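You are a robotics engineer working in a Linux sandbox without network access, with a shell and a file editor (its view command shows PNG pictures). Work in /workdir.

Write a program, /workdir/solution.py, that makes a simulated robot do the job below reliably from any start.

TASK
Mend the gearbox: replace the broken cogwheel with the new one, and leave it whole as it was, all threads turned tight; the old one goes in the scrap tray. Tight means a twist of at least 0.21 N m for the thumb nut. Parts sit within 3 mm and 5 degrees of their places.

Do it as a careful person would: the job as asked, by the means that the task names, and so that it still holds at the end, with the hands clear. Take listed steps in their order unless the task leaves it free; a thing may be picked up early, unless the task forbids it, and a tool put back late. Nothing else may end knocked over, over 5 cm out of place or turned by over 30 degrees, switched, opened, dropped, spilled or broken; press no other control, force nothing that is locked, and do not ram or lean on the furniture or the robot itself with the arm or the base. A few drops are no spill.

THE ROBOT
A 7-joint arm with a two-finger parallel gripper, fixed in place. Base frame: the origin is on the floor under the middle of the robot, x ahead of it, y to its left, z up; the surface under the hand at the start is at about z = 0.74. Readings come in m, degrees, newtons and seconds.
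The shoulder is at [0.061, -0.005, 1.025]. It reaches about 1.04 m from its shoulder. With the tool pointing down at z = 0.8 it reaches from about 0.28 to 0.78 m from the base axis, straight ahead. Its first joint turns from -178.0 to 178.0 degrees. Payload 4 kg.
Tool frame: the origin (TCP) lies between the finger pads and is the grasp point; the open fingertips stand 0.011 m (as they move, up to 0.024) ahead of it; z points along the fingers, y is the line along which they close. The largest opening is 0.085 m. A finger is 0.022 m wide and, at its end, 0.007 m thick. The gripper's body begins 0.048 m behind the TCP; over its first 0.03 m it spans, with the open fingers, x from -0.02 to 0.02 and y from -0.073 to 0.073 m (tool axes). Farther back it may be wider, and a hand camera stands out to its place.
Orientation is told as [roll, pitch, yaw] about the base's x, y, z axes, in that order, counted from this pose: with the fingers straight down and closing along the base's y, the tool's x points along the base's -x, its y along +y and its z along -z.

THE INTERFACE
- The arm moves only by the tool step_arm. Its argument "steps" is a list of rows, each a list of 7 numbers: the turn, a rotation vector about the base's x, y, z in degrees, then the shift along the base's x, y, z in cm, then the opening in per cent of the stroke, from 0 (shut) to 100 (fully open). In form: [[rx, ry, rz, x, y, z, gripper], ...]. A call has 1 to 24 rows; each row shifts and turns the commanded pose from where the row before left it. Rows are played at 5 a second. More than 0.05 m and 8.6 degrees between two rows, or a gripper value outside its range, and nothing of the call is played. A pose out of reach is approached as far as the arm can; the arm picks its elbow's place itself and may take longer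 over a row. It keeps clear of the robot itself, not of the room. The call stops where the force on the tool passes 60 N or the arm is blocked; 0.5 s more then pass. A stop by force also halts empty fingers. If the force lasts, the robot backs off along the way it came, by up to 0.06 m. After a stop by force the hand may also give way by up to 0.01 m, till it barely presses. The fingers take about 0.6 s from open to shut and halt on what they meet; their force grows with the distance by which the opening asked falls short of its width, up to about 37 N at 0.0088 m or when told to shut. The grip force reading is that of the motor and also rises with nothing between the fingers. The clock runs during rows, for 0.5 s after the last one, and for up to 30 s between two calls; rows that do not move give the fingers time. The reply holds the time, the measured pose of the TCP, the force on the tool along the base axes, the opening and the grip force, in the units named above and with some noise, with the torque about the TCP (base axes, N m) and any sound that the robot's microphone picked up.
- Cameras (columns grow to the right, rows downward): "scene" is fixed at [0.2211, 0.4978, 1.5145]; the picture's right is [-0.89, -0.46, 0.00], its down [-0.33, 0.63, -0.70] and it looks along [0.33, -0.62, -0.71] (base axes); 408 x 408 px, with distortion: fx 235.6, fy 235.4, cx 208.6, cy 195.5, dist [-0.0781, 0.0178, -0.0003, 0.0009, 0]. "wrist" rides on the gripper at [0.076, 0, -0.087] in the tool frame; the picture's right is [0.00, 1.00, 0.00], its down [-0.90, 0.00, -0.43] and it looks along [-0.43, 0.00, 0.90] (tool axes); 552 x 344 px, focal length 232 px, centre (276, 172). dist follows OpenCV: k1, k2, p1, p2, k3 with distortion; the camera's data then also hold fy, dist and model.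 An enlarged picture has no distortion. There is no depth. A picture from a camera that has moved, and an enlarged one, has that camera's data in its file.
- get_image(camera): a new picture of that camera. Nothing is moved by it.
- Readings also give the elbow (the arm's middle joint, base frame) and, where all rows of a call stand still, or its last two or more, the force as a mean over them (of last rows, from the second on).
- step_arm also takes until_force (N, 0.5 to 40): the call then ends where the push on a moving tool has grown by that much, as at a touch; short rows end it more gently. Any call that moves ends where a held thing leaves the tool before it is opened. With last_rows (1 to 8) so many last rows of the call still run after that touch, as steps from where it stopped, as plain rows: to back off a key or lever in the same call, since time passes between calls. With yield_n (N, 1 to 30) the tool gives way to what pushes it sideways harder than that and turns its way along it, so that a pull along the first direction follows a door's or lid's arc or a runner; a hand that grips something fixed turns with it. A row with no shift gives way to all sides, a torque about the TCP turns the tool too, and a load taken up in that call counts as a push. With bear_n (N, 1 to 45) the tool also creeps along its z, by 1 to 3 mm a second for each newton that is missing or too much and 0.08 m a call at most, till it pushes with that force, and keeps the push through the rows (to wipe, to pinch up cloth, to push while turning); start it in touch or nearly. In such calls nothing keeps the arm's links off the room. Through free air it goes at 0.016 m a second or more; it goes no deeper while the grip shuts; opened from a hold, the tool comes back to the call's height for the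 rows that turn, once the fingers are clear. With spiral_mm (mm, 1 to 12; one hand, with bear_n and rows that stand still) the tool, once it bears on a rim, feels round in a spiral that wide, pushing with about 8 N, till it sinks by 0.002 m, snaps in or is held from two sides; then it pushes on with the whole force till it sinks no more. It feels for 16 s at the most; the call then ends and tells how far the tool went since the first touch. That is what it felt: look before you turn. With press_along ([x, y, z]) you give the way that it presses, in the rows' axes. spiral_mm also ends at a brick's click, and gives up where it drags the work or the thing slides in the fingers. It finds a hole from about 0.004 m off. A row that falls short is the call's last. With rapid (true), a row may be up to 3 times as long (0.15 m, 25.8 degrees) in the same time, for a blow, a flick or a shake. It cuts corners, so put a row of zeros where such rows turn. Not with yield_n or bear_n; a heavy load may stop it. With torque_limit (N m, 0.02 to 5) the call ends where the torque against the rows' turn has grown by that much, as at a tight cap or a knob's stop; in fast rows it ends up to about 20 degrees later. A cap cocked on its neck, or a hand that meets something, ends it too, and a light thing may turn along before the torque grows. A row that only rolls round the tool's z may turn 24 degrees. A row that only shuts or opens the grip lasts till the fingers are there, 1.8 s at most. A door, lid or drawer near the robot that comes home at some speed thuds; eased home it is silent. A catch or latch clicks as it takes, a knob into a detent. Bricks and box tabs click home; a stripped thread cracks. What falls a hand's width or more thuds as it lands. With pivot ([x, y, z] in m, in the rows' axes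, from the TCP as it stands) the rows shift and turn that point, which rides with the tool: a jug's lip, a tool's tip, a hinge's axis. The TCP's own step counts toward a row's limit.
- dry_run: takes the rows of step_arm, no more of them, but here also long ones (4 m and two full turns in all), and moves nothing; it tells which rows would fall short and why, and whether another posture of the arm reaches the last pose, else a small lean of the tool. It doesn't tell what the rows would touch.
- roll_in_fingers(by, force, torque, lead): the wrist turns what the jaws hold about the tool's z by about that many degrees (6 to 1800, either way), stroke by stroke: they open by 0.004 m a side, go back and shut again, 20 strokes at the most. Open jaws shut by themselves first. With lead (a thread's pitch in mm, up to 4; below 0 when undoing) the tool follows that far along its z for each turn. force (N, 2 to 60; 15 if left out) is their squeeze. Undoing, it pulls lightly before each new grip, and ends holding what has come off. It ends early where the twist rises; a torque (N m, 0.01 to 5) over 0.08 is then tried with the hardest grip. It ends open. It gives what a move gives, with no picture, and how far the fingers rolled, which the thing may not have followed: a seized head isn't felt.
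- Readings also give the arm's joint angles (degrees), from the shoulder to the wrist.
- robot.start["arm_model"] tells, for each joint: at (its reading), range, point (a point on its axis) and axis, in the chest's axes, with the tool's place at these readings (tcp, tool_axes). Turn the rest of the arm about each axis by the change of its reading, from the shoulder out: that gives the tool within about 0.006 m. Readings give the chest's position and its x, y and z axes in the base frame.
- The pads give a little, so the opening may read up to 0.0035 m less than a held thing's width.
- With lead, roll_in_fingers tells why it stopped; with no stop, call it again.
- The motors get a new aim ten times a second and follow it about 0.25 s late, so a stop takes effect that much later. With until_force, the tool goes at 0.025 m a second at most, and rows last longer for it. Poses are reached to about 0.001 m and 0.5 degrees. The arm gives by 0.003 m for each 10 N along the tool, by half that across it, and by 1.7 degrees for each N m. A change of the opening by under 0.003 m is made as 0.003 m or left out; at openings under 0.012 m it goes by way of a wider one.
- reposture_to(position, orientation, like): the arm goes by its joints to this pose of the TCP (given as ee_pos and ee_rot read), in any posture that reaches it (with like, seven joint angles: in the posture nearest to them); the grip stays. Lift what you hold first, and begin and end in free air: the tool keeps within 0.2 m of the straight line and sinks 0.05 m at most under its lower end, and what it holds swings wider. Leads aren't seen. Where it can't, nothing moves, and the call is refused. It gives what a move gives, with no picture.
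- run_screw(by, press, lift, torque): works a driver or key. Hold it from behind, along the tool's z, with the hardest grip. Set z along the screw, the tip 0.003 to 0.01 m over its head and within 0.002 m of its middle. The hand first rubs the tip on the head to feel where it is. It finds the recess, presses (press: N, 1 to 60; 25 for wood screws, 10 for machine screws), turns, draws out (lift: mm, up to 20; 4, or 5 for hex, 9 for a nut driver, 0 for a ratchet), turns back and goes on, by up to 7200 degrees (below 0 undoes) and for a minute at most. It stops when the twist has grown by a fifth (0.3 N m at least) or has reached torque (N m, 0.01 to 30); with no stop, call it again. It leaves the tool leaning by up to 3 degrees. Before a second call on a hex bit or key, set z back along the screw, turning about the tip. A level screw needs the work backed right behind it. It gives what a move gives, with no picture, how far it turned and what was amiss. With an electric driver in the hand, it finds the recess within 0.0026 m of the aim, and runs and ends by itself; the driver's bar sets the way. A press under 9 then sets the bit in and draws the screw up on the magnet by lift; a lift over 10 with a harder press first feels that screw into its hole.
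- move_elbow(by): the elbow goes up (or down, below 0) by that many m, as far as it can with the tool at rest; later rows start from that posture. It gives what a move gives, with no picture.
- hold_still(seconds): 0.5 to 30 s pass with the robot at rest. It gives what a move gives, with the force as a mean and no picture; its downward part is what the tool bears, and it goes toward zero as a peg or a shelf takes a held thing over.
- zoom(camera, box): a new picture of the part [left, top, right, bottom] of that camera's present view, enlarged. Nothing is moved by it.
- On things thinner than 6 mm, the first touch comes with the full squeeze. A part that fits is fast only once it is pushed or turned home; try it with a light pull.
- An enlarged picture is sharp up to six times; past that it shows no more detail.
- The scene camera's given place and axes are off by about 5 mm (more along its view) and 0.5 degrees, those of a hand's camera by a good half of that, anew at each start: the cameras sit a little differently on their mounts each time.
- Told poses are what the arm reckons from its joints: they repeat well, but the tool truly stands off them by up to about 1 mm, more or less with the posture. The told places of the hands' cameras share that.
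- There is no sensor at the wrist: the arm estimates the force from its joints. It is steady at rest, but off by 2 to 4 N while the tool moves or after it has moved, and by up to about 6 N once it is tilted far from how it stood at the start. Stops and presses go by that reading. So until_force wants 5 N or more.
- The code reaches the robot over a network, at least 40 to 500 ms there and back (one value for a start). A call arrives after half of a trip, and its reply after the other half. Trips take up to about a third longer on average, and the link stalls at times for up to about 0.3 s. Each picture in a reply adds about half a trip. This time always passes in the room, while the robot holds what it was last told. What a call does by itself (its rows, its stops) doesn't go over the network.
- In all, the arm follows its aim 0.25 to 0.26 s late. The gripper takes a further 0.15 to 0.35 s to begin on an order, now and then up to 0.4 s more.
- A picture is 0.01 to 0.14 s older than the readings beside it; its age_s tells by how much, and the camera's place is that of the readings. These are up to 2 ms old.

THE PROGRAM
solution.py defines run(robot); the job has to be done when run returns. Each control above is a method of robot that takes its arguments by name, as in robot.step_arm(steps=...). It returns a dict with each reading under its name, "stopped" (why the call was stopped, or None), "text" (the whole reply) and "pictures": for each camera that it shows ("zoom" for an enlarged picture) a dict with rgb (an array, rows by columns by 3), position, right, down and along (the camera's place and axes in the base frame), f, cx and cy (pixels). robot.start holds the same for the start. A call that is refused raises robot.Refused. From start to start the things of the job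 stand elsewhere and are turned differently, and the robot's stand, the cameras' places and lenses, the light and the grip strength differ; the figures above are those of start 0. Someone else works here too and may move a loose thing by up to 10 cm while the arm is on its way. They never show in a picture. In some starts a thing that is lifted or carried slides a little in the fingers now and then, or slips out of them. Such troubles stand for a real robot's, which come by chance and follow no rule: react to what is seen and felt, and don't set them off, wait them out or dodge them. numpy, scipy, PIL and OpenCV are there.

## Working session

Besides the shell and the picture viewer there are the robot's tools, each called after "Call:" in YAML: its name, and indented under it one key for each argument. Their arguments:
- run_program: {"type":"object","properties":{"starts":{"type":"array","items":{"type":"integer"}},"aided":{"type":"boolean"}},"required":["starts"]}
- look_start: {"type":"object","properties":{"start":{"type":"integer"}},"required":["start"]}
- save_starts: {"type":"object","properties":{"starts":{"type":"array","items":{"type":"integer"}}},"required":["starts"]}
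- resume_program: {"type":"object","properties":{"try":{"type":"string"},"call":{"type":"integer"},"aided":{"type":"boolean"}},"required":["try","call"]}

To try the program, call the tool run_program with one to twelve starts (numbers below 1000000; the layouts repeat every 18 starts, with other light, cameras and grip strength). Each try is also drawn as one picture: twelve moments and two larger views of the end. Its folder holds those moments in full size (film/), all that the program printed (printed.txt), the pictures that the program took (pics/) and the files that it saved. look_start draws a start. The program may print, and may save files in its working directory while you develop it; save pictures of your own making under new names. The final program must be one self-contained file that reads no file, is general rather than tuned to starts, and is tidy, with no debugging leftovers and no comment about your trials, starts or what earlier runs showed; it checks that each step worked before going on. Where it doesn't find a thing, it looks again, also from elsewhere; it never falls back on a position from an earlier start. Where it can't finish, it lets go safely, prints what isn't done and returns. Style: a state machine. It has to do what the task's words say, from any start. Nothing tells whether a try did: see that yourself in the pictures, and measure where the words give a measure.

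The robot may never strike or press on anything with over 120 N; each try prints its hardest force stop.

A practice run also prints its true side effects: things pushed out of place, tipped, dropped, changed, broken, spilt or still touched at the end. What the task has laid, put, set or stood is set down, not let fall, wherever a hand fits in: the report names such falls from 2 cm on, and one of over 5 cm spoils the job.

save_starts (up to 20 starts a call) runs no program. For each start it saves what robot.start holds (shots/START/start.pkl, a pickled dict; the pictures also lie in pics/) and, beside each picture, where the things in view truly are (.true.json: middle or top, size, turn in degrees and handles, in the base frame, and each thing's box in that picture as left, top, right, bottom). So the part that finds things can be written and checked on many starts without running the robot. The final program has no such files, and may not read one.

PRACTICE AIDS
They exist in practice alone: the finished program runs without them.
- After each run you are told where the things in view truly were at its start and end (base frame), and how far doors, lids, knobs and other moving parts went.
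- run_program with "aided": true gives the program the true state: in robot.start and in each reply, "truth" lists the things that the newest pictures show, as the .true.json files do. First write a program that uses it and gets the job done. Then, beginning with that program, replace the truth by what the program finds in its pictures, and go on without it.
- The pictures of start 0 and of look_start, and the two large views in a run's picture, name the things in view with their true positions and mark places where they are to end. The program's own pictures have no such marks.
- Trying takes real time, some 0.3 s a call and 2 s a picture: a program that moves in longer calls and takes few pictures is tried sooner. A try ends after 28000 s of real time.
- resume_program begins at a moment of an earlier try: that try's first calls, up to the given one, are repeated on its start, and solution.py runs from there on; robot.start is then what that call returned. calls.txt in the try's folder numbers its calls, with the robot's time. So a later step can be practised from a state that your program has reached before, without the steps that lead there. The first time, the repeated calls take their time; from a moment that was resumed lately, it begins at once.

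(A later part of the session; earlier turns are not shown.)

View /workdir/v/a.png

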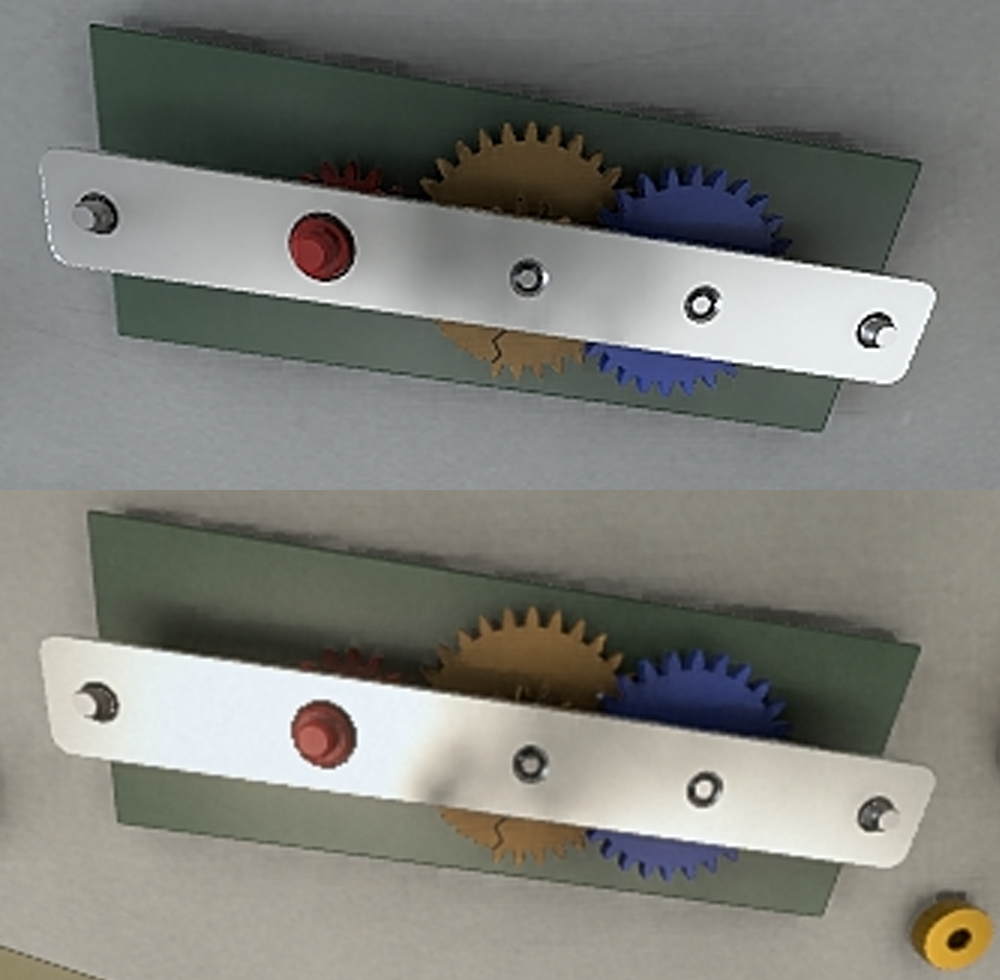

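```bash
cd /workdir && ls && wc -l src/* && cat build.py && cat src/a_head.py src/b_shapes.py
```

```text
brief.py
brief2.py
build.py
collect.py
dbg.py
debug_tail.py
drops.py
exp1.py
exp_drop.py
exp_hand.py
exp_move.py
exp_rim.py
exp_rim2.py
exp_steep.py
held.pkl
held.py
hold.pkl
kin.py
lib0.py
lib1.py
log.txt
mont.py
mounts.pkl
pics
plate.pkl
rundbg.py
runs
sheet.py
shots
solution.py
src
src_v1
src_v2
src_v3
start0
t1.py
t10.py
t11.py
t12.py
t13.py
t14.py
t15.py
t16.py
t17.py
t18.py
t19.py
t2.py
t20.py
t3.py
t30.py
t31.py
t32.py
t33.py
t34.py
t35.py
t36.py
t4.py
t40.py
t41.py
t42.py
t43.py
t44.py
t45.py
t46.py
t5.py
t6.py
t7.py
t8.py
t9.py
tray_items.pkl
util.py
v
verify.py
vis0.py
  114 src/a_head.py
  124 src/b_shapes.py
  123 src/c_view.py
  216 src/d_fit.py
   50 src/e_bench.py
  179 src/f_hand.py
  807 src/g_job.py
 1613 total
import sys,glob
s=''.join(open(f).read() for f in sorted(glob.glob('/workdir/src/[a-z]_*.py')))
if 'final' not in sys.argv:
    s+=open('/workdir/debug_tail.py').read()
    for f in sys.argv[1:]: s+=open(f).read()
open('/workdir/solution.py','w').write(s); compile(s,'solution.py','exec'); print(len(s.split('\n')),'lines')
"""Mends the gearbox: takes it apart, scraps the broken cogwheel, fits the new one and puts it together again."""
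from copy import copy
from dataclasses import dataclass, replace
from functools import cached_property

import cv2
import numpy as np
from scipy import ndimage
from scipy.spatial.transform import Rotation

MM = 0.001
TABLE = 0.740
TRAVEL = TABLE + 0.132
UP = np.array([0.0, 0.0, 1.0])
DOWN = np.diag([-1.0, 1.0, -1.0])
CAMERA_IN_TOOL = np.array([0.0763, 0.0, -0.0865])
CAMERA_AXES = np.array([[0.0, 1.0, 0.0], [-0.9028, 0.0, -0.43], [-0.43, 0.0, 0.9028]])
BUMP = 15.0    # N; more than this is a real touch, however the arm stands
MOUNT_SPREAD = np.array([3.0, 3.0, 4.0, 0.4, 0.4, 0.4])


# Geometry. Angles are in degrees; a tilt is a turn about a level axis.

def turn(vector):
    return Rotation.from_rotvec(vector, degrees=True).as_matrix()


def spin(yaw):
    return turn([0.0, 0.0, yaw])


def tilted(tilt):
    return turn([tilt[0], tilt[1], 0.0])


def tilt_of(up):
    """The tilt that takes the vertical to `up`."""
    axis = np.array([-up[1], up[0] + 1e-12])
    size = np.linalg.norm(axis)
    return axis / size * np.degrees(np.arctan2(size, up[2]))


def angle_between(a, b):
    """How far two sets of axes are turned against each other."""
    return np.degrees(np.arccos(np.clip((np.sum(a * b, axis=(-2, -1)) - 1) / 2, -1, 1)))


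def heading(vector):
    return np.degrees(np.arctan2(vector[1], vector[0]))


def nearest(angle, period, to):
    return angle + period * round((to - angle) / period)


def at_height(point, z):
    return np.array([point[0], point[1], z])


def distance_to_line(points, a, b):
    share = np.clip((points - a) @ (b - a) / max((b - a) @ (b - a), 1e-12), 0, 1)
    return np.linalg.norm(points - a - share[..., None] * (b - a), axis=-1)


def tool_axes(yaw, tilt):
    return tilted(tilt) @ spin(yaw) @ DOWN


def yaw_and_tilt(axes, about_yaw):
    tilt = tilt_of(-axes[:, 2])
    return nearest(heading(-(tilted(tilt).T @ axes)[:, 0]), 360, about_yaw), tilt


def attitude(reading):
    return Rotation.from_euler('xyz', reading['ee_rot'], degrees=True).as_matrix() @ DOWN


def tip_ahead(width):
    """How far the fingertips stand ahead of the TCP at this opening."""
    return np.sqrt(0.05706 ** 2 - (width / 2 - 0.005) ** 2) - 0.032


def hand_blocks(width):
    """The fingers at this opening, as the corners of blocks in the tool's frame."""
    half, tip = width / 2, tip_ahead(width)
    sections = [(0.012, half, half + 0.009, tip), (0.012, half, half + 0.011, tip - 0.02),
                (0.013, half, half + 0.022, tip - 0.038), (0.021, 0.012, 0.07, -0.053)]
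    return np.array([[[x, sign * y, z] for dx, y0, y1, z in pair for x in (dx, -dx) for y in (y0, y1)]
                     for sign in (1, -1) for pair in zip(sections, sections[1:])])


class Pose:
    """A place and its axes. Of a thing in a picture, `score` is the share of its `count` edge points that were met."""

    def __init__(self, at, axes=np.eye(3), score=0.0, count=0):
        self.at, self.axes, self.score, self.count = np.array(at, float), axes, score, count

    def __matmul__(self, inner):
        return Pose(self.at + self.axes @ inner.at, self.axes @ inner.axes, inner.score, inner.count)

    @property
    def inverse(self):
        return Pose(-self.at @ self.axes, self.axes.T)

    @property
    def yaw(self):
        return heading(self.axes[:, 0])

    @property
    def slope(self):
        return np.linalg.norm(tilt_of(self.axes[:, 2]))

    def point(self, along, up=0.0, across=0.0):
        return self.at + self.axes @ np.array([along, across, up]) * MM


# Shapes are lists of edge points: x, y, z over the foot, the outward normal of the edge's wall, the side on which
# the edge shows (ALWAYS; NEAR: where its wall faces the camera; FAR: where it faces away), and from where it is seen.
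ALWAYS, NEAR, FAR = 0, 1, -1
ANYWHERE, ABOVE, BELOW = 0, 1, -1


def ring(radius, z, side=ALWAYS, seen=ABOVE, at=0.0, count=40):
    angle = np.arange(count) * 2 * np.pi / count
    return np.array([[(at + radius * c) * MM, radius * s * MM, z * MM, c, s, side, seen]
                     for c, s in zip(np.cos(angle), np.sin(angle))])


def rectangle(length, width, z, side=ALWAYS, corner=6.0):
    rows = []
    for sign in (1, -1):
        rows += [[x * MM, sign * width / 2 * MM, z * MM, 0, sign, side, ABOVE]
                 for x in np.linspace(corner - length / 2, length / 2 - corner, int(length / 6))]
        rows += [[sign * length / 2 * MM, y * MM, z * MM, sign, 0, side, ABOVE]
                 for y in np.linspace(corner - width / 2, width / 2 - corner, int(width / 4))]
    return np.array(rows)


def teeth(count, z):
    pitch = 1.25 * count
    tooth = [(pitch - 1.6, 1.78, 0.05), (pitch + 0.8, 1.15, 0.35)]
    rows = []
    for k in range(count):
        frame = spin(360 * k / count)[:2, :2]
        for radius, half, slope in tooth:
            rows += [[*(frame @ [radius * MM, sign * half * MM]), z * MM,
                      *(frame @ [slope, sign * np.sqrt(1 - slope ** 2)]), ALWAYS, ABOVE] for sign in (1, -1)]
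        gap = spin(360 * (k + 0.5) / count)[:2, 0]
        rows.append([*(gap * (pitch - 3.03) * MM), z * MM, *gap, ALWAYS, ABOVE])
    return np.array(rows)


def hub(z):
    return np.vstack([ring(10.65, z), ring(4.5, z, NEAR, count=24), ring(4.9, z, FAR, count=24)])


def drum(radius, bottom, top):
    return np.vstack([ring(radius, top, FAR), ring(radius, top, NEAR, ANYWHERE),
                      ring(radius, bottom, FAR, BELOW), ring(radius, bottom, NEAR, ANYWHERE)])


def shifted(edges, along, up):
    return edges + [along * MM, 0, up * MM, 0, 0, 0, 0]


@dataclass(frozen=True, eq=False)
class Shape:
    """How a thing looks."""
    edges: np.ndarray
    face: np.ndarray           # points that show its colour
    colour: tuple              # bounds of log(red/green), log(blue/green) and the brightness
    period: float              # the turn after which it looks the same, 0 if it is round
    cell: float                # the grid on which it is looked for
    mark: np.ndarray = None    # a round feature by which it is found when it has fallen
    steepest: float = 0.0      # the slope up to which it is looked for then
    collar: float = 0.0        # how far its body begins over its foot
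    over: Pose = None          # the move that turns it over, if it can be mistaken for that
    underside: 'Shape' = None  # how it looks then, if that hides its mark
    faintest: float = 0.2      # the lowest score of a sighting
    least: float = 0.55        # the lowest score of an exact fit
    plain: bool = False        # whether it is known by its silhouette alone

    @cached_property
    def radius(self):
        return np.linalg.norm(self.edges[:, :2], axis=1).max()

    @cached_property
    def height(self):
        return self.edges[:, 2].max()

    @cached_property
    def middle(self):
        return self.mark[:, :3].mean(axis=0)

    def lowest(self, axes):
        """How far its lowest point is over its foot when it is turned like this."""
        rims = np.vstack([self.edges[:, :3], self.edges[:, :3] * [1, 1, 0] + self.collar * UP, np.zeros(3)])
        return (rims @ axes[2]).min()

    def prisms(self, pose):
        """The room that it takes, level by level: the ends of a line on that level, and the radius round it."""
        half = 114 if self.period == 360 else 0
        return [(pose.point(-half, z / MM), pose.point(half, z / MM),
                 np.linalg.norm(self.edges[self.edges[:, 2] == z, :2], axis=1).max() - half * MM)
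                for z in np.unique(self.edges[:, 2])]


def gear(count, top, colour):
    """A toothed disc with a hub on it."""
    mirror, bore = np.array([1, 1, -1, 1, 1, 1, -1]), ring(4.5, DISC)
    edges = np.vstack([teeth(count, DISC), hub(top), shifted(np.vstack([teeth(count, DISC), bore]) * mirror, 0, DISC)])
    front = Shape(edges, ring(count - 1.5, DISC), colour, 360 / count, 1.2 * MM, hub(top), 90)
    return replace(front, over=Pose(DISC * MM * UP, DOWN),
                   underside=replace(front, edges=shifted(edges * mirror, 0, DISC), mark=bore))


DISC = 9.5
YELLOW = (-0.05, 0.45, -2.5, -0.2, 0.1, 1.1)
PLATE = Shape(np.vstack([rectangle(275.2, 99.8, 18, FAR), rectangle(274.6, 99.2, 0, NEAR)]), rectangle(255, 86, 18),
              (-0.5, -0.05, -0.4, -0.01, 0.08, 0.65), 180, 4 * MM, faintest=0.07, least=0.4)
TRAY = Shape(np.vstack([rectangle(141.5, 126.5, 29, FAR, 10), rectangle(140, 125, 0, NEAR, 10)]), ring(50, 4),
             YELLOW, 180, 3 * MM, faintest=0.15, least=0.45, plain=True)
BAR = Shape(np.vstack([rectangle(259.5, 31.9, 10), ring(9.65, 10, at=-52.2),
                       *(ring(5.15, 10, at=at, count=20) for at in (-115, 8.4, 61.2, 115))]), rectangle(240, 24, 10),
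            (-0.2, 0.2, -0.25, 0.2, 0.2, 1.1), 360, 2 * MM, ring(9.65, 10, at=-52.2), 45)
NUT_EDGES = np.vstack([drum(13.6, 4, 15), ring(5.1, 15, count=20), ring(8, 0, seen=BELOW),
                       ring(5.1, 0, seen=BELOW, count=20)])
NUT = Shape(NUT_EDGES, ring(9, 10), YELLOW, 0, 1.2 * MM, NUT_EDGES, 180, 4 * MM, Pose(19 * MM * UP, DOWN))
WHEEL_EDGES = np.vstack([ring(21.5, 14.5, FAR), ring(20.1, 16, NEAR, ANYWHERE), ring(21.5, 0.3, NEAR, ANYWHERE),
                         ring(21.5, 0.3, FAR, BELOW), ring(5.5, 0, seen=BELOW)])
WHEEL = Shape(WHEEL_EDGES, np.vstack([ring(16, 10), ring(6, 10)]), (-0.2, 0.2, -0.2, 0.25, 0.0, 0.48), 0, 1.2 * MM,
              WHEEL_EDGES, 180, over=Pose(16 * MM * UP, DOWN), faintest=0.16)
OUTPUT_GEAR = gear(28, 25, (-0.9, 0.05, 0.17, 2.0, 0.05, 1.1))
NEW_COG = gear(32, 37, (-0.09, 0.09, -0.1, 0.1, 0.3, 1.1))
OLD_COG = gear(32, 37, (0.07, 0.45, -0.9, -0.12, 0.08, 0.8))
WHOLE_GEARBOX = np.vstack([PLATE.edges, shifted(BAR.edges[np.abs(BAR.edges[:, 0] - 0.02) < 0.06], 0, 56),
                           *(shifted(NUT.edges[NUT.edges[:, 2] > 0.01], along, 66) for along in (-115, 115)),
                           shifted(WHEEL.edges[WHEEL.edges[:, 2] > 0.01], -52.2, 70)])
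```

```bash
cd /workdir && cat src/c_view.py src/d_fit.py
```

```text
def doubled(normals):
    """Directions as (cos, sin) of twice their angle, so that an edge counts the same from either side."""
    x, y = normals[..., 0], normals[..., 1]
    return np.stack([x * x - y * y, 2 * x * y], axis=-1)


def edge_field(image, valid):
    """The doubled direction of the edges in a picture, of length 1 where they are strong."""
    gradient = np.stack([cv2.Sobel(image, -1, *order) / 4 for order in ((1, 0), (0, 1))], axis=-1)
    weight = cv2.erode(valid.astype(np.uint8), None) / (np.sum(gradient ** 2, axis=(2, 3)) + 0.003)
    return (doubled(gradient).sum(axis=2) * weight[..., None]).astype(np.float32)


def match(field, offsets, normals, extent):
    """For each place in an edge field, how well edges at these offsets from it agree with the field."""
    stencil = np.zeros((2 * extent + 1, 2 * extent + 1, 2), np.float32)
    column, row = np.clip(np.rint(offsets).astype(int) + extent, 0, 2 * extent).T
    np.add.at(stencil, (row, column), doubled(normals))
    return cv2.matchTemplate(field, stencil, cv2.TM_CCORR)


class View:
    """A picture of the hand's camera. `mount` corrects the camera's seat: mm and degrees in tool axes."""

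    def __init__(self, picture, reading, mount):
        self.rgb = np.asarray(picture['rgb'], np.float32) / 255
        self.smooth = cv2.GaussianBlur(self.rgb, (0, 0), 0.8)
        self.f, self.centre = picture['f'], np.array([picture['cx'], picture['cy']]) - 0.5
        self.told = np.array(picture['position']), np.array([picture[k] for k in ('right', 'down', 'along')])
        self.tool = Pose(self.told[0] - attitude(reading) @ CAMERA_IN_TOOL, attitude(reading))
        self.seat(mount)
        self.clear = self.beside_fingers(reading['width'])

    def seat(self, mount):
        self.eye = self.told[0] + self.tool.axes @ mount[:3] * MM
        self.axes = self.told[1] @ turn(self.tool.axes @ mount[3:]).T

    def within(self, pose):
        """The same picture, reckoned in the frame of `pose`."""
        other = copy(self)
        other.eye, other.axes = (self.eye - pose.at) @ pose.axes, self.axes @ pose.axes
        return other

    def project(self, points):
        q = (points - self.eye) @ self.axes.T
        return self.centre + self.f * q[..., :2] / np.maximum(q[..., 2:], 0.01)

    def beside_fingers(self, width):
        mask = np.ones(self.rgb.shape[:2], np.uint8)
        palm = np.array([[x, y, -0.048] for x in (-0.03, 0.025) for y in (-0.04, 0.04)])
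        for corners in [*hand_blocks(width) + 1.5 * MM * UP, palm]:
            pixels = self.project(self.tool.at + corners @ self.tool.axes.T)
            cv2.fillConvexPoly(mask, cv2.convexHull(pixels.astype(np.int32)), 0)
        mask[:2] = mask[-2:] = mask[:, :2] = mask[:, -2:] = 0
        return mask

    @cached_property
    def field(self):
        return cv2.GaussianBlur(edge_field(self.rgb, self.clear), (0, 0), 0.9)

    @staticmethod
    def read(image, pixels, how=cv2.INTER_LINEAR):
        grid = np.asarray(pixels, np.float32)
        if grid.ndim == 2:
            return cv2.remap(image, grid[None], None, how)[0]
        return cv2.remap(image, grid, None, how)

    def sees(self, pixels):
        return self.read(self.clear, pixels, cv2.INTER_NEAREST) > 0

    def pixel_size(self, points):
        return np.maximum((points - self.eye) @ self.axes[2], 0.05) / self.f

    def plan(self, xs, ys, z):
        """The picture laid flat on the level z, rows along y and columns along x, and where it is valid."""
        points = np.dstack([*np.meshgrid(xs, ys), np.full((len(ys), len(xs)), z)])
        blur = 0.5 * (xs[1] - xs[0]) / self.pixel_size(points[len(ys) // 2, len(xs) // 2])
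        pixels = self.project(points)
        return self.read(cv2.GaussianBlur(self.rgb, (0, 0), float(np.clip(blur, 0.4, 6))), pixels), self.sees(pixels)

    def showing(self, edges, pose):
        """The edges' points and normals at a pose (or at a stack of turns), and which of them the camera can see."""
        axes = np.swapaxes(pose.axes, -1, -2)
        points, normals = pose.at + edges[:, :3] @ axes, edges[:, 3:5] @ axes[..., :2, :]
        facing = np.sum((self.eye - points) * normals, axis=-1) > 0
        open_to = np.sum((self.eye - points) * axes[..., 2:, :], axis=-1) * edges[:, 6] >= 0
        return points, normals, open_to & ((edges[:, 5] == ALWAYS) | (facing == (edges[:, 5] == NEAR)))

    def outline(self, edges, pose):
        """The edges in the picture: their pixels, their normals, and which of them show."""
        points, normals, shown = self.showing(edges, pose)
        pixels = self.project(points)
        along = self.project(points + np.cross(pose.axes[..., None, :, 2], normals) * 0.2 * MM) - pixels
        return pixels, along[..., ::-1] * [1, -1] / (np.linalg.norm(along, axis=-1, keepdims=True) + 1e-9), shown

    def trace(self, edges, pose, reach):
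        """Looks across each edge for the strongest step in colour within `reach`."""
        pixels, across, shown = self.outline(edges, pose)
        index = np.flatnonzero(shown & self.sees(pixels))
        if len(index) < 8:
            return None
        pixels, across = pixels[index], across[index]
        size = self.pixel_size(pose.at + edges[index, :3] @ pose.axes.T)
        span = np.maximum(reach / size, 1.5)
        offsets = np.linspace(-1, 1, 25) * span[:, None]
        line = pixels[:, None] + offsets[..., None] * across[:, None]

        def step(direction):
            ahead, behind = (self.read(self.smooth, line + s * direction[:, None]) for s in (1, -1))
            return np.linalg.norm(ahead - behind, axis=2)

        strength = np.maximum(step(across) - 0.7 * step(across[:, ::-1] * [1, -1]), 0) * self.sees(line)
        peak = np.zeros_like(strength)
        peak[:, 1:-1] = strength[:, 1:-1] * ((strength[:, 1:-1] >= strength[:, 2:])
                                             & (strength[:, 1:-1] > strength[:, :-2]))
        best = np.clip(np.argmax(np.sqrt(peak) * np.exp(-np.linspace(-1, 1, 25) ** 2), axis=1), 1, 23)
        rows = np.arange(len(best))
        a, b, c = (strength[rows, best + k] for k in (-1, 0, 1))
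        offset = offsets[rows, best] + np.clip(0.5 * (a - c) / np.minimum(a - 2 * b + c, -1e-6), -1, 1) * span / 12
        weight = np.clip((peak[rows, best] - 0.012) / 0.04, 0, 1)
        return index, pixels + offset[:, None] * across, across, weight, size


def fit(views, edges, pose, freedom, mount=None, reaches=(2.0, 1.2, 0.8, 0.6)):
    """Draws a shape's edges onto those in the pictures.

    `freedom` gives how far the pose may be off along its axes (mm) and about them (degrees), 0 for fixed.
    With `mount`, the camera's seat is solved for as well, and is changed in place.
    """
    spread = np.r_[freedom, MOUNT_SPREAD * (mount is not None)]
    free = np.flatnonzero(spread)
    x = np.r_[np.zeros(6), np.zeros(6) if mount is None else mount]

    def posed(x):
        if mount is not None:
            for view in views:
                view.seat(x[6:])
        return pose @ Pose(x[:3] * MM, turn(x[3:6]))

    def misses(x):
        now = posed(x)
        points = now.at + edges[:, :3] @ now.axes.T
        return np.concatenate([np.sum((view.project(points[index]) - found) * across, axis=1) * size / MM
                               for view, (index, found, across, _, size) in traces])

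    for reach in reaches:
        now = posed(x)
        traces = [(view, view.trace(edges, now, reach * MM)) for view in views]
        traces = [pair for pair in traces if pair[1] is not None]
        if not traces:
            return Pose(pose.at, pose.axes)
        weight = np.concatenate([t[3] for _, t in traces])
        grain = np.maximum(np.concatenate([t[4] for _, t in traces]) / MM * 0.5, 0.3)
        for _ in range(3):
            miss = misses(x)
            slope = np.stack([(misses(x + 0.01 * np.eye(12)[k]) - miss) / 0.01 for k in free], axis=1)
            w = weight / (1 + (miss / np.maximum(grain, reach / 3)) ** 2) ** 2 / (2 * grain) ** 2
            x[free] -= np.linalg.solve(slope.T @ (slope * w[:, None]) + np.diag(spread[free] ** -2.0),
                                       slope.T @ (miss * w) + x[free] / spread[free] ** 2)
    result = posed(x)
    result.count = max(len(weight), 0.15 * len(edges))
    result.score = float(np.sum(weight * (np.abs(misses(x)) < 1.4 * grain)) / result.count)
    if mount is not None:
        mount[:] = x[6:]
    return result


def candidates(view, edges, near, radius, yaws, cell, count=1):
    """The poses within `radius` of `near`, on its level, at which most edges lie on edges of the picture."""
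    view, edges = view.within(near), edges[edges[:, 6] != BELOW]
    extent = int(np.linalg.norm(edges[:, :2], axis=1).max() / cell) + 2
    half = int(radius / cell) + 1
    steps = np.arange(-half - extent, half + extent + 1) * cell
    total = np.zeros((len(yaws), 2 * half + 1, 2 * half + 1), np.float32)
    for z in np.unique(edges[:, 2]):
        field = edge_field(*view.plan(steps, steps, z))
        for k, yaw in enumerate(yaws):
            points, normals, shown = view.showing(edges[edges[:, 2] == z], Pose(np.zeros(3), spin(yaw)))
            total[k] += match(field, points[shown, :2] / cell, normals[shown, :2], extent)
    best, which = total.max(axis=0), total.argmax(axis=0)
    poses = []
    for _ in range(count):
        row, column = np.unravel_index(np.argmax(best), best.shape)
        poses.append(near @ Pose(np.array([column - half, row - half, 0]) * cell, spin(yaws[which[row, column]]),
                                 best[row, column] / len(edges)))
        cv2.circle(best, (int(column), int(row)), max(3, int(0.01 / cell)), -1e9, -1)
    return poses


def tints(colours, white):
    relative = np.log((colours + 0.02) / (white + 0.02))
    return relative[..., 0] - relative[..., 1], relative[..., 2] - relative[..., 1], colours.mean(axis=-1)


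def has_colour(colours, shape, white):
    values = np.stack(tints(colours, white), axis=-1)
    return np.all((values >= shape.colour[::2]) & (values <= shape.colour[1::2]), axis=-1)


def colour_share(view, shape, pose, white):
    """The share of the shape's face that shows its colour."""
    pixels = view.project(pose.at + shape.face[:, :3] @ pose.axes.T)
    pixels = pixels[view.sees(pixels)]
    if len(pixels) < 0.2 * len(shape.face):
        return 0.0
    return float(np.mean(has_colour(view.read(view.smooth, pixels), shape, white)))


def silhouette(view, shape, white):
    """The picture in two tones: the shape's colour, and that of the table."""
    tone = np.exp([np.mean(shape.colour[:2]), 0, np.mean(shape.colour[2:4])])
    other = copy(view)
    other.rgb = np.where(has_colour(view.smooth, shape, white)[..., None], tone * white, white).astype(np.float32)
    other.smooth = cv2.GaussianBlur(other.rgb, (0, 0), 0.8)
    return other


def yaws_to_try(shape, cell, turned=180):
    pace = np.degrees(1.5 * cell / shape.radius)
    if 2 * turned >= shape.period:
        return np.linspace(0, shape.period, int(shape.period / pace) + 1, endpoint=False)
    return np.arange(-int(turned / pace), int(turned / pace) + 1) * pace


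def sightings(views, shape, white):
    """Places on the table where a thing of this shape and colour may stand, the likeliest first."""
    found = []
    for view in views:
        view = silhouette(view, shape, white) if shape.plain else view
        below = Pose([max(view.tool.at[0], 0.6), view.tool.at[1], TABLE])
        for pose in candidates(view, shape.edges, below, 0.26, yaws_to_try(shape, shape.cell), shape.cell, 8):
            pose.score *= colour_share(view, shape, pose, white)
            found.append(pose)
    kept = []
    for pose in sorted(found, key=lambda pose: -pose.score):
        if pose.score > shape.faintest and all(np.linalg.norm(pose.at - k.at) > shape.radius / 2 for k in kept):
            kept.append(pose)
    return kept


def locate(view, shape, near, radius, white, turned=6.5, loose=0.0):
    """The exact pose of a thing within `radius` of `near`, or None. With `loose` its height and tilt are free."""
    view = silhouette(view, shape, white) if shape.plain else view
    cell = shape.cell * (0.5 if radius < 0.02 else 1.0)
    reaches = [max(k * cell / MM, 0.6) for k in (1.5, 1.0, 0.6, 0.4)]
    freedom = [5, 5, loose, loose, loose, 3 * (shape.period > 0)]
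    guesses = [near, *candidates(view, shape.edges, near, radius, yaws_to_try(shape, cell, turned), cell, 3)]
    poses = [fit([view], shape.edges, guess, freedom, reaches=reaches)
             for guess in guesses if colour_share(view, shape, guess, white) > 0.4]
    best = max(poses, key=lambda pose: pose.score, default=None)
    return best if best and best.score > shape.least else None


def stances(pace, steepest):
    """Turns that tip a thing in all directions, about `pace` apart, by up to `steepest`."""
    turns = []
    for slope in np.linspace(0, steepest, int(steepest / pace) + 1):
        count = max(1, round(360 * np.sin(np.radians(slope)) / pace))
        turns += [slope * spin(360 * k / count)[:, 0] for k in range(count)]
    return turn(turns)


def mark_places(views, shape, near, radius, white, count):
    """The points in space round `near` where all views agree that they show the shape's mark."""
    mark = shape.mark - np.r_[shape.middle, 0, 0, 0, 0]
    steps = np.arange(-radius, radius, 2 * MM)
    grid = np.stack(np.meshgrid(near[0] + steps, near[1] + steps, TABLE + np.arange(4, 125, 2) * MM), axis=-1)
    votes = np.zeros((2, *grid.shape[:3]), np.float32)
    for view in views:
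        likeness = np.zeros(view.clear.shape, np.float32)
        for height in (0.005, 0.04, 0.075):
            middle = at_height(near, TABLE + height)
            pixels, normals, shown = view.outline(mark, Pose(middle, stances(22, shape.steepest)))
            offsets = pixels - view.project(middle)
            extent = int(np.abs(offsets).max()) + 1
            field = np.pad(view.field, ((extent, extent), (extent, extent), (0, 0)))
            for k in range(len(shown)):
                agreement = match(field, offsets[k, shown[k]], normals[k, shown[k]], extent)
                likeness = np.maximum(likeness, agreement / np.float32(max(shown[k].sum(), 20)))
        coloured = has_colour(view.smooth, shape, white).astype(np.float32)
        within, around = (cv2.GaussianBlur(coloured, (0, 0), float(k * shape.radius / view.pixel_size(near)))
                          for k in (0.4, 1.5))
        pixels = view.project(grid).reshape(len(steps), -1, 2)
        for tally, weight in zip(votes, (within * (1.1 - around), within)):
            tally += view.read(likeness * weight ** 2, pixels).reshape(tally.shape)
    for k in range(count):
        place = grid[np.unravel_index(np.argmax(votes[k % 2]), grid.shape[:3])]
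        votes[:, np.linalg.norm(grid - place, axis=-1) < 0.014] = 0
        yield place


def rough_poses(views, shape, near, white):
    """For each place of the shape's mark round `near`, the few poses that agree best with the views."""
    edges = (shape.edges - np.r_[shape.middle, 0, 0, 0, 0])[::3 if shape.period else 2]
    tips = stances(5 if 0 < shape.period < 360 else 9, shape.steepest)
    turns = np.concatenate([tips @ spin(yaw) for yaw in yaws_to_try(shape, 1.2 * shape.cell)])
    shifts = (np.array(list(np.ndindex(3, 3, 3))) - 1) * [1.5, 1.5, 3.0] * MM
    for place in mark_places(views, shape, near, 0.13, white, 12):
        support, count = np.zeros((len(turns), len(shifts))), 10
        for view in views:
            pixels, normals, shown = view.outline(edges, Pose(place, turns))
            pixels, wanted = pixels.astype(np.float32), (doubled(normals) * shown[..., None]).astype(np.float32)
            count += shown.sum(axis=1, keepdims=True)
            for k, shift in enumerate((view.project(place + shifts) - view.project(place)).astype(np.float32)):
                support[:, k] += np.einsum('tpc,tpc->t', view.read(view.field, pixels + shift), wanted)
        support /= count
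        for _ in range(3):
            which, k = np.unravel_index(np.argmax(support), support.shape)
            support[turns[:, :, 2] @ turns[which, :, 2] > 0.97] = -np.inf
            yield Pose(place + shifts[k] - turns[which] @ shape.middle, turns[which])
    if shape.underside:
        yield from (pose @ shape.over for pose in rough_poses(views, shape.underside, near, white))


def fallen(views, shape, guesses, white):
    """The guesses at how a thing lies, either way up, that the views bear out; the likeliest first."""
    def exact(pose):
        return fit(views, shape.edges, pose, [5, 5, 5, 15, 15, 3 * (shape.period > 0)], reaches=(2.5, 2, 1.5, 1, 0.8))

    def evidence(pose):
        return (pose.score - 0.4) * pose.count

    found = [exact(pose) for pose in guesses]
    if shape.over:
        found += [exact(pose @ shape.over) for pose in found if evidence(pose) > 10]
    found = [pose for pose in found
             if pose.score > 0.48 and evidence(pose) > 45 and pose.at[2] + shape.lowest(pose.axes) > TABLE - 2.8 * MM
             and np.median([colour_share(view, shape, pose, white) for view in views]) > 0.4]
    return [levelled(shape, pose) for pose in sorted(found, key=evidence, reverse=True)]


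def levelled(shape, pose):
    """Takes a thing that is all but level as level, and one that all but stands on the table as standing on it."""
    if np.radians(pose.slope) * shape.radius > 2 * MM:
        return pose
    foot = pose.at + pose.axes @ shape.middle - spin(pose.yaw) @ shape.middle
    return Pose(foot if foot[2] > TABLE + 3 * MM else at_height(foot, TABLE), spin(pose.yaw), pose.score, pose.count)
```

```bash
cd /workdir && cat src/e_bench.py src/f_hand.py
```

```text
class Bench:
    """A map of the bare table top, drawn from pictures taken from above."""
    CELL = 4 * MM
    xs, ys = np.arange(0.3, 0.95, CELL), np.arange(-0.55, 0.7, CELL)

    def __init__(self, views):
        x, y = np.meshgrid(self.xs, self.ys)
        self.points = np.dstack([x, y])
        plans = [view.plan(self.xs, self.ys, TABLE) for view in views]
        ahead = (x > 0.48) & (x < 0.75) & (np.abs(y - 0.1) < 0.35)
        self.white = np.median(np.vstack([image[valid & ahead] for image, valid in plans]), axis=0)
        self.bare = np.zeros(x.shape, bool)
        slant = np.full(x.shape, np.inf)
        for view, (image, valid) in zip(views, plans):
            red, blue, bright = tints(cv2.GaussianBlur(image, (0, 0), 0.7), self.white)
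            step = np.hypot(*np.gradient(np.log(bright + 0.05)))
            plain = valid & (np.abs(red) < 0.06) & (np.abs(blue) < 0.07) & (bright > 0.25) & (step < 0.035)
            labels, _ = ndimage.label(ndimage.binary_opening(plain, iterations=2))
            sizes = np.bincount(labels.ravel())
            sizes[0] = 0
            inside = ndimage.binary_erosion(valid, iterations=4)
            here = np.where(inside, np.hypot(x - view.eye[0], y - view.eye[1] + 0.05), np.inf)
            self.bare = np.where(here < slant, (sizes * self.CELL ** 2 > 0.015)[labels], self.bare)
            slant = np.minimum(slant, here)
        holes, _ = ndimage.label(~self.bare)
        self.bare |= (np.bincount(holes.ravel()) < 6)[holes]

    def room(self, things):
        """The distance from each point to the nearest obstacle: the map's, or one of `things` (a, b, radius)."""
        room = ndimage.distance_transform_edt(np.pad(self.bare, 1))[1:-1, 1:-1] * self.CELL
        for a, b, radius in things:
            room = np.minimum(room, distance_to_line(self.points, a[:2], b[:2]) - radius)
        return room

    def clutter(self, known):
        """How high unknown things may rise at each point: the farther from the bare table, the higher."""
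        clear = self.bare | ~np.maximum.accumulate(self.bare, axis=1)
        for a, b, radius in known:
            clear |= distance_to_line(self.points, a[:2], b[:2]) < radius
        return 1.4 * ndimage.distance_transform_edt(~clear) * self.CELL - 0.01

    def nearest_bare(self, point):
        points = self.points[self.bare]
        return at_height(points[np.argmin(np.linalg.norm(points - point[:2], axis=1))], TABLE)

    def value(self, field, points):
        index = [(points[..., 1] - self.ys[0]) / self.CELL, (points[..., 0] - self.xs[0]) / self.CELL]
        return ndimage.map_coordinates(field, index, order=1)


class Dropped(Exception):
    """The part that was held has left the fingers."""


class Stuck(Exception):
    """The job can't go on."""


class Hand:
    """Moves the tool by poses. The yaw is counted on without wrapping, as the wrist can't turn for ever."""

    def __init__(self, robot):
        self.robot, self.reading = robot, robot.start
        self.opening, self.holding, self.mount = 100.0, None, np.zeros(6)
        model = robot.start['arm_model']
        shoulder, elbow, wrist = (np.array(model['point'][k]) for k in (1, 3, 5))
        self.shoulder = np.array(robot.start['chest position']) + [model['point'][0][0], 0, shoulder[2]]
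        self.span = np.linalg.norm(elbow - shoulder) + np.linalg.norm(wrist - elbow) - 0.005
        self.length = np.linalg.norm(model['tcp'] - wrist)
        self.lens = robot.start['pictures']['wrist']
        self.resync(0.0)

    @property
    def tcp(self):
        return np.array(self.reading['ee_pos'])

    @property
    def pose(self):
        return Pose(self.tcp, attitude(self.reading))

    @property
    def width(self):
        return self.reading['width']

    @property
    def axes(self):
        return tool_axes(self.yaw, self.tilt)

    def resync(self, about_yaw):
        self.aim = self.tcp
        self.yaw, self.tilt = yaw_and_tilt(self.pose.axes, about_yaw)

    def easy_yaw(self, point):
        """The yaw at which the wrist is in the middle of its range."""
        return heading(point - self.shoulder) - 180

    def usable_yaw(self, point, yaw):
        return self.easy_yaw(point) + np.clip(yaw - self.easy_yaw(point), -135, 135)

    def can_take(self, tool, rise):
        """Tells whether the arm and its wrist get to this pose of the tool, and to `rise` over it."""
        wrist = tool.at + rise * UP - self.length * tool.axes[:, 2] - self.shoulder
        x, y, z = wrist[:2] / np.linalg.norm(wrist[:2]) @ tool.axes[:2]
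        return (0.32 < np.linalg.norm(wrist) < self.span and tool.axes[2, 2] < -0.56 and z > -0.37
                and abs(heading([x, y])) < 145)

    def lean(self, point, tilt=(0.0, 0.0)):
        """`tilt`, with as much more lean outward as it takes to reach `point`."""
        tilt = np.array(tilt, float)
        for _ in range(3):
            wrist = point + self.length * tilted(tilt) @ UP - self.shoulder
            out = np.linalg.norm(wrist[:2])
            excess = max(out - np.sqrt(max(self.span ** 2 - wrist[2] ** 2, 0)), 0)
            tilt += np.array([wrist[1], -wrist[0]]) / out * np.degrees(min(excess / self.length, 0.3))
        return tilt

    def play(self, rows, yaw=None, **options):
        """Plays rows that end at the pose just noted. Tells whether they all ran."""
        self.reading = self.robot.step_arm(steps=[[float(v) for v in row] for row in rows], **options)
        done = not self.reading['stopped'] and 'out of reach' not in self.reading['text']
        if not done:
            self.resync(self.yaw if yaw is None else yaw)
        if self.holding and self.width < self.holding - 0.006:
            raise Dropped
        return done

    def move(self, point, yaw=None, tilt=(0.0, 0.0), pace=0.045, rest=0, **options):
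        """Goes along a straight line, leaning where the reach asks for it. Tells whether it got there."""
        first = np.r_[self.aim, self.yaw, self.tilt]
        last = np.r_[point, self.yaw if yaw is None else yaw, tilt]
        count = max(1, int(np.ceil(np.linalg.norm(last[:3] - first[:3]) / pace)))
        while True:
            poses = np.linspace(first, last, count + 1)
            for pose in poses[1:]:
                pose[4:] = self.lean(pose[:3], pose[4:])
            frames = Rotation.from_matrix([tool_axes(pose[3], pose[4:]) for pose in poses])
            turns = (frames[1:] * frames[:-1].inv()).as_rotvec(degrees=True)
            if np.linalg.norm(turns, axis=1).max() < 8.4 and abs(last[3] - first[3]) / count < 8.4:
                break
            count += 1
        rows = np.c_[turns, np.diff(poses[:, :3], axis=0) * 100, np.full(count, self.opening)].tolist()
        for start in range(0, count, 20):
            end = min(start + 20, count)
            self.aim, self.yaw, self.tilt = poses[end, :3], poses[end, 3], poses[end, 4:]
            still = [[0] * 6 + [self.opening]] * (rest if end == count else 0)
            if not self.play(rows[start:end] + still, (poses[start, 3] + self.yaw) / 2, **options):
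                return False
        return True

    def settle(self, point, yaw=None, tilt=(0.0, 0.0)):
        """Moves through free air and makes sure that the tool has arrived."""
        for _ in range(3):
            arrived = self.move(point, yaw, tilt, rest=1)
            if arrived and np.linalg.norm(self.tcp - self.aim) < MM and angle_between(self.pose.axes, self.axes) < 0.6:
                return True
            self.resync(self.yaw)
            if np.linalg.norm(self.reading['wrist_force']) > BUMP:
                return False
        return arrived

    def shift(self, up, **options):
        return self.move(self.aim + up * UP, tilt=self.tilt, **options)

    def back_off(self, distance):
        self.move(self.aim - distance * self.axes[:, 2], tilt=self.tilt)

    def rise(self, height, **options):
        if self.aim[2] < height - 2 * MM:
            self.shift(height - self.aim[2], **options)

    def travel(self, point, yaw=None, height=TRAVEL):
        """Up to `height`, and across to above `point`."""
        self.rise(height)
        if not self.settle(at_height(point, height), self.usable_yaw(point, self.yaw) if yaw is None else yaw):
            raise Stuck('the arm is held up on its way')

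    def descend(self, tool):
        """Turns over this pose of the tool and comes straight down to it. Tells whether it got there."""
        yaw, tilt = yaw_and_tilt(tool.axes, self.easy_yaw(tool.at))
        return (self.move(at_height(tool.at, max(self.aim[2], tool.at[2])), yaw, tilt)
                and self.move(tool.at, yaw, tilt, pace=0.01, until_force=BUMP) and self.settle(tool.at, yaw, tilt))

    def feel(self, point, force=7.0):
        """Goes straight to a point or to a touch, which a tilted arm feels less well. Tells whether it touched."""
        yaw, tilt = self.yaw, self.tilt
        while True:
            before = np.linalg.norm(self.tcp - point)
            if self.move(point, yaw, tilt, pace=0.005, until_force=force + np.linalg.norm(tilt) / 10):
                return False
            if before - np.linalg.norm(self.tcp - point) < 0.7 * MM:
                return True

    def jaws(self, width):
        self.opening = float(np.clip(width / 0.085 * 100, 0, 100))
        if width > 0:
            self.holding = None
        self.play([[0] * 6 + [self.opening]])

    def roll(self, degrees, rise=0.0, pivot=np.zeros(3)):
        """Turns about the tool's own axis, anticlockwise as seen from above. `pivot` is in the tool's frame."""
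        count = int(abs(degrees) / 23.5) + 1
        row = [*(-self.axes[:, 2] * degrees / count), 0, 0, rise * 100 / count, self.opening]
        arm = self.axes @ pivot
        self.yaw += degrees
        self.aim = self.aim + arm - self.axes @ pivot + rise * UP
        return self.play([row] * count, self.yaw - degrees / 2, pivot=arm.tolist())

    def tug(self, play):
        """Pulls lightly on what is held. If it comes along by more than `play`, the hand stays up and True is told."""
        before = self.tcp[2]
        self.shift(3.5 * MM, rest=1)
        if self.tcp[2] - before > play:
            return True
        self.shift(-3.5 * MM)
        return False

    def look(self, point=None, radius=None):
        """A picture, enlarged to the ball of `radius` round `point` where that is small enough."""
        if radius is not None and radius < 0.06:
            q = CAMERA_AXES @ ((point - self.tcp) @ self.pose.axes - CAMERA_IN_TOOL - self.mount[:3] * MM)
            size = np.array(self.lens['rgb'].shape[1::-1])
            half = size / size[1] * np.clip(self.lens['f'] * radius / q[2], size[1] / 12, size[1] / 2 - 1)
            middle = np.clip(size / 2 + self.lens['f'] * q[:2] / q[2], half, size - half)
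            reply = self.robot.zoom(camera='wrist', box=[float(v) for v in (*(middle - half), *(middle + half))])
        else:
            reply = self.robot.get_image(camera='wrist')
        return View(next(iter(reply['pictures'].values())), self.reading, self.mount)
```

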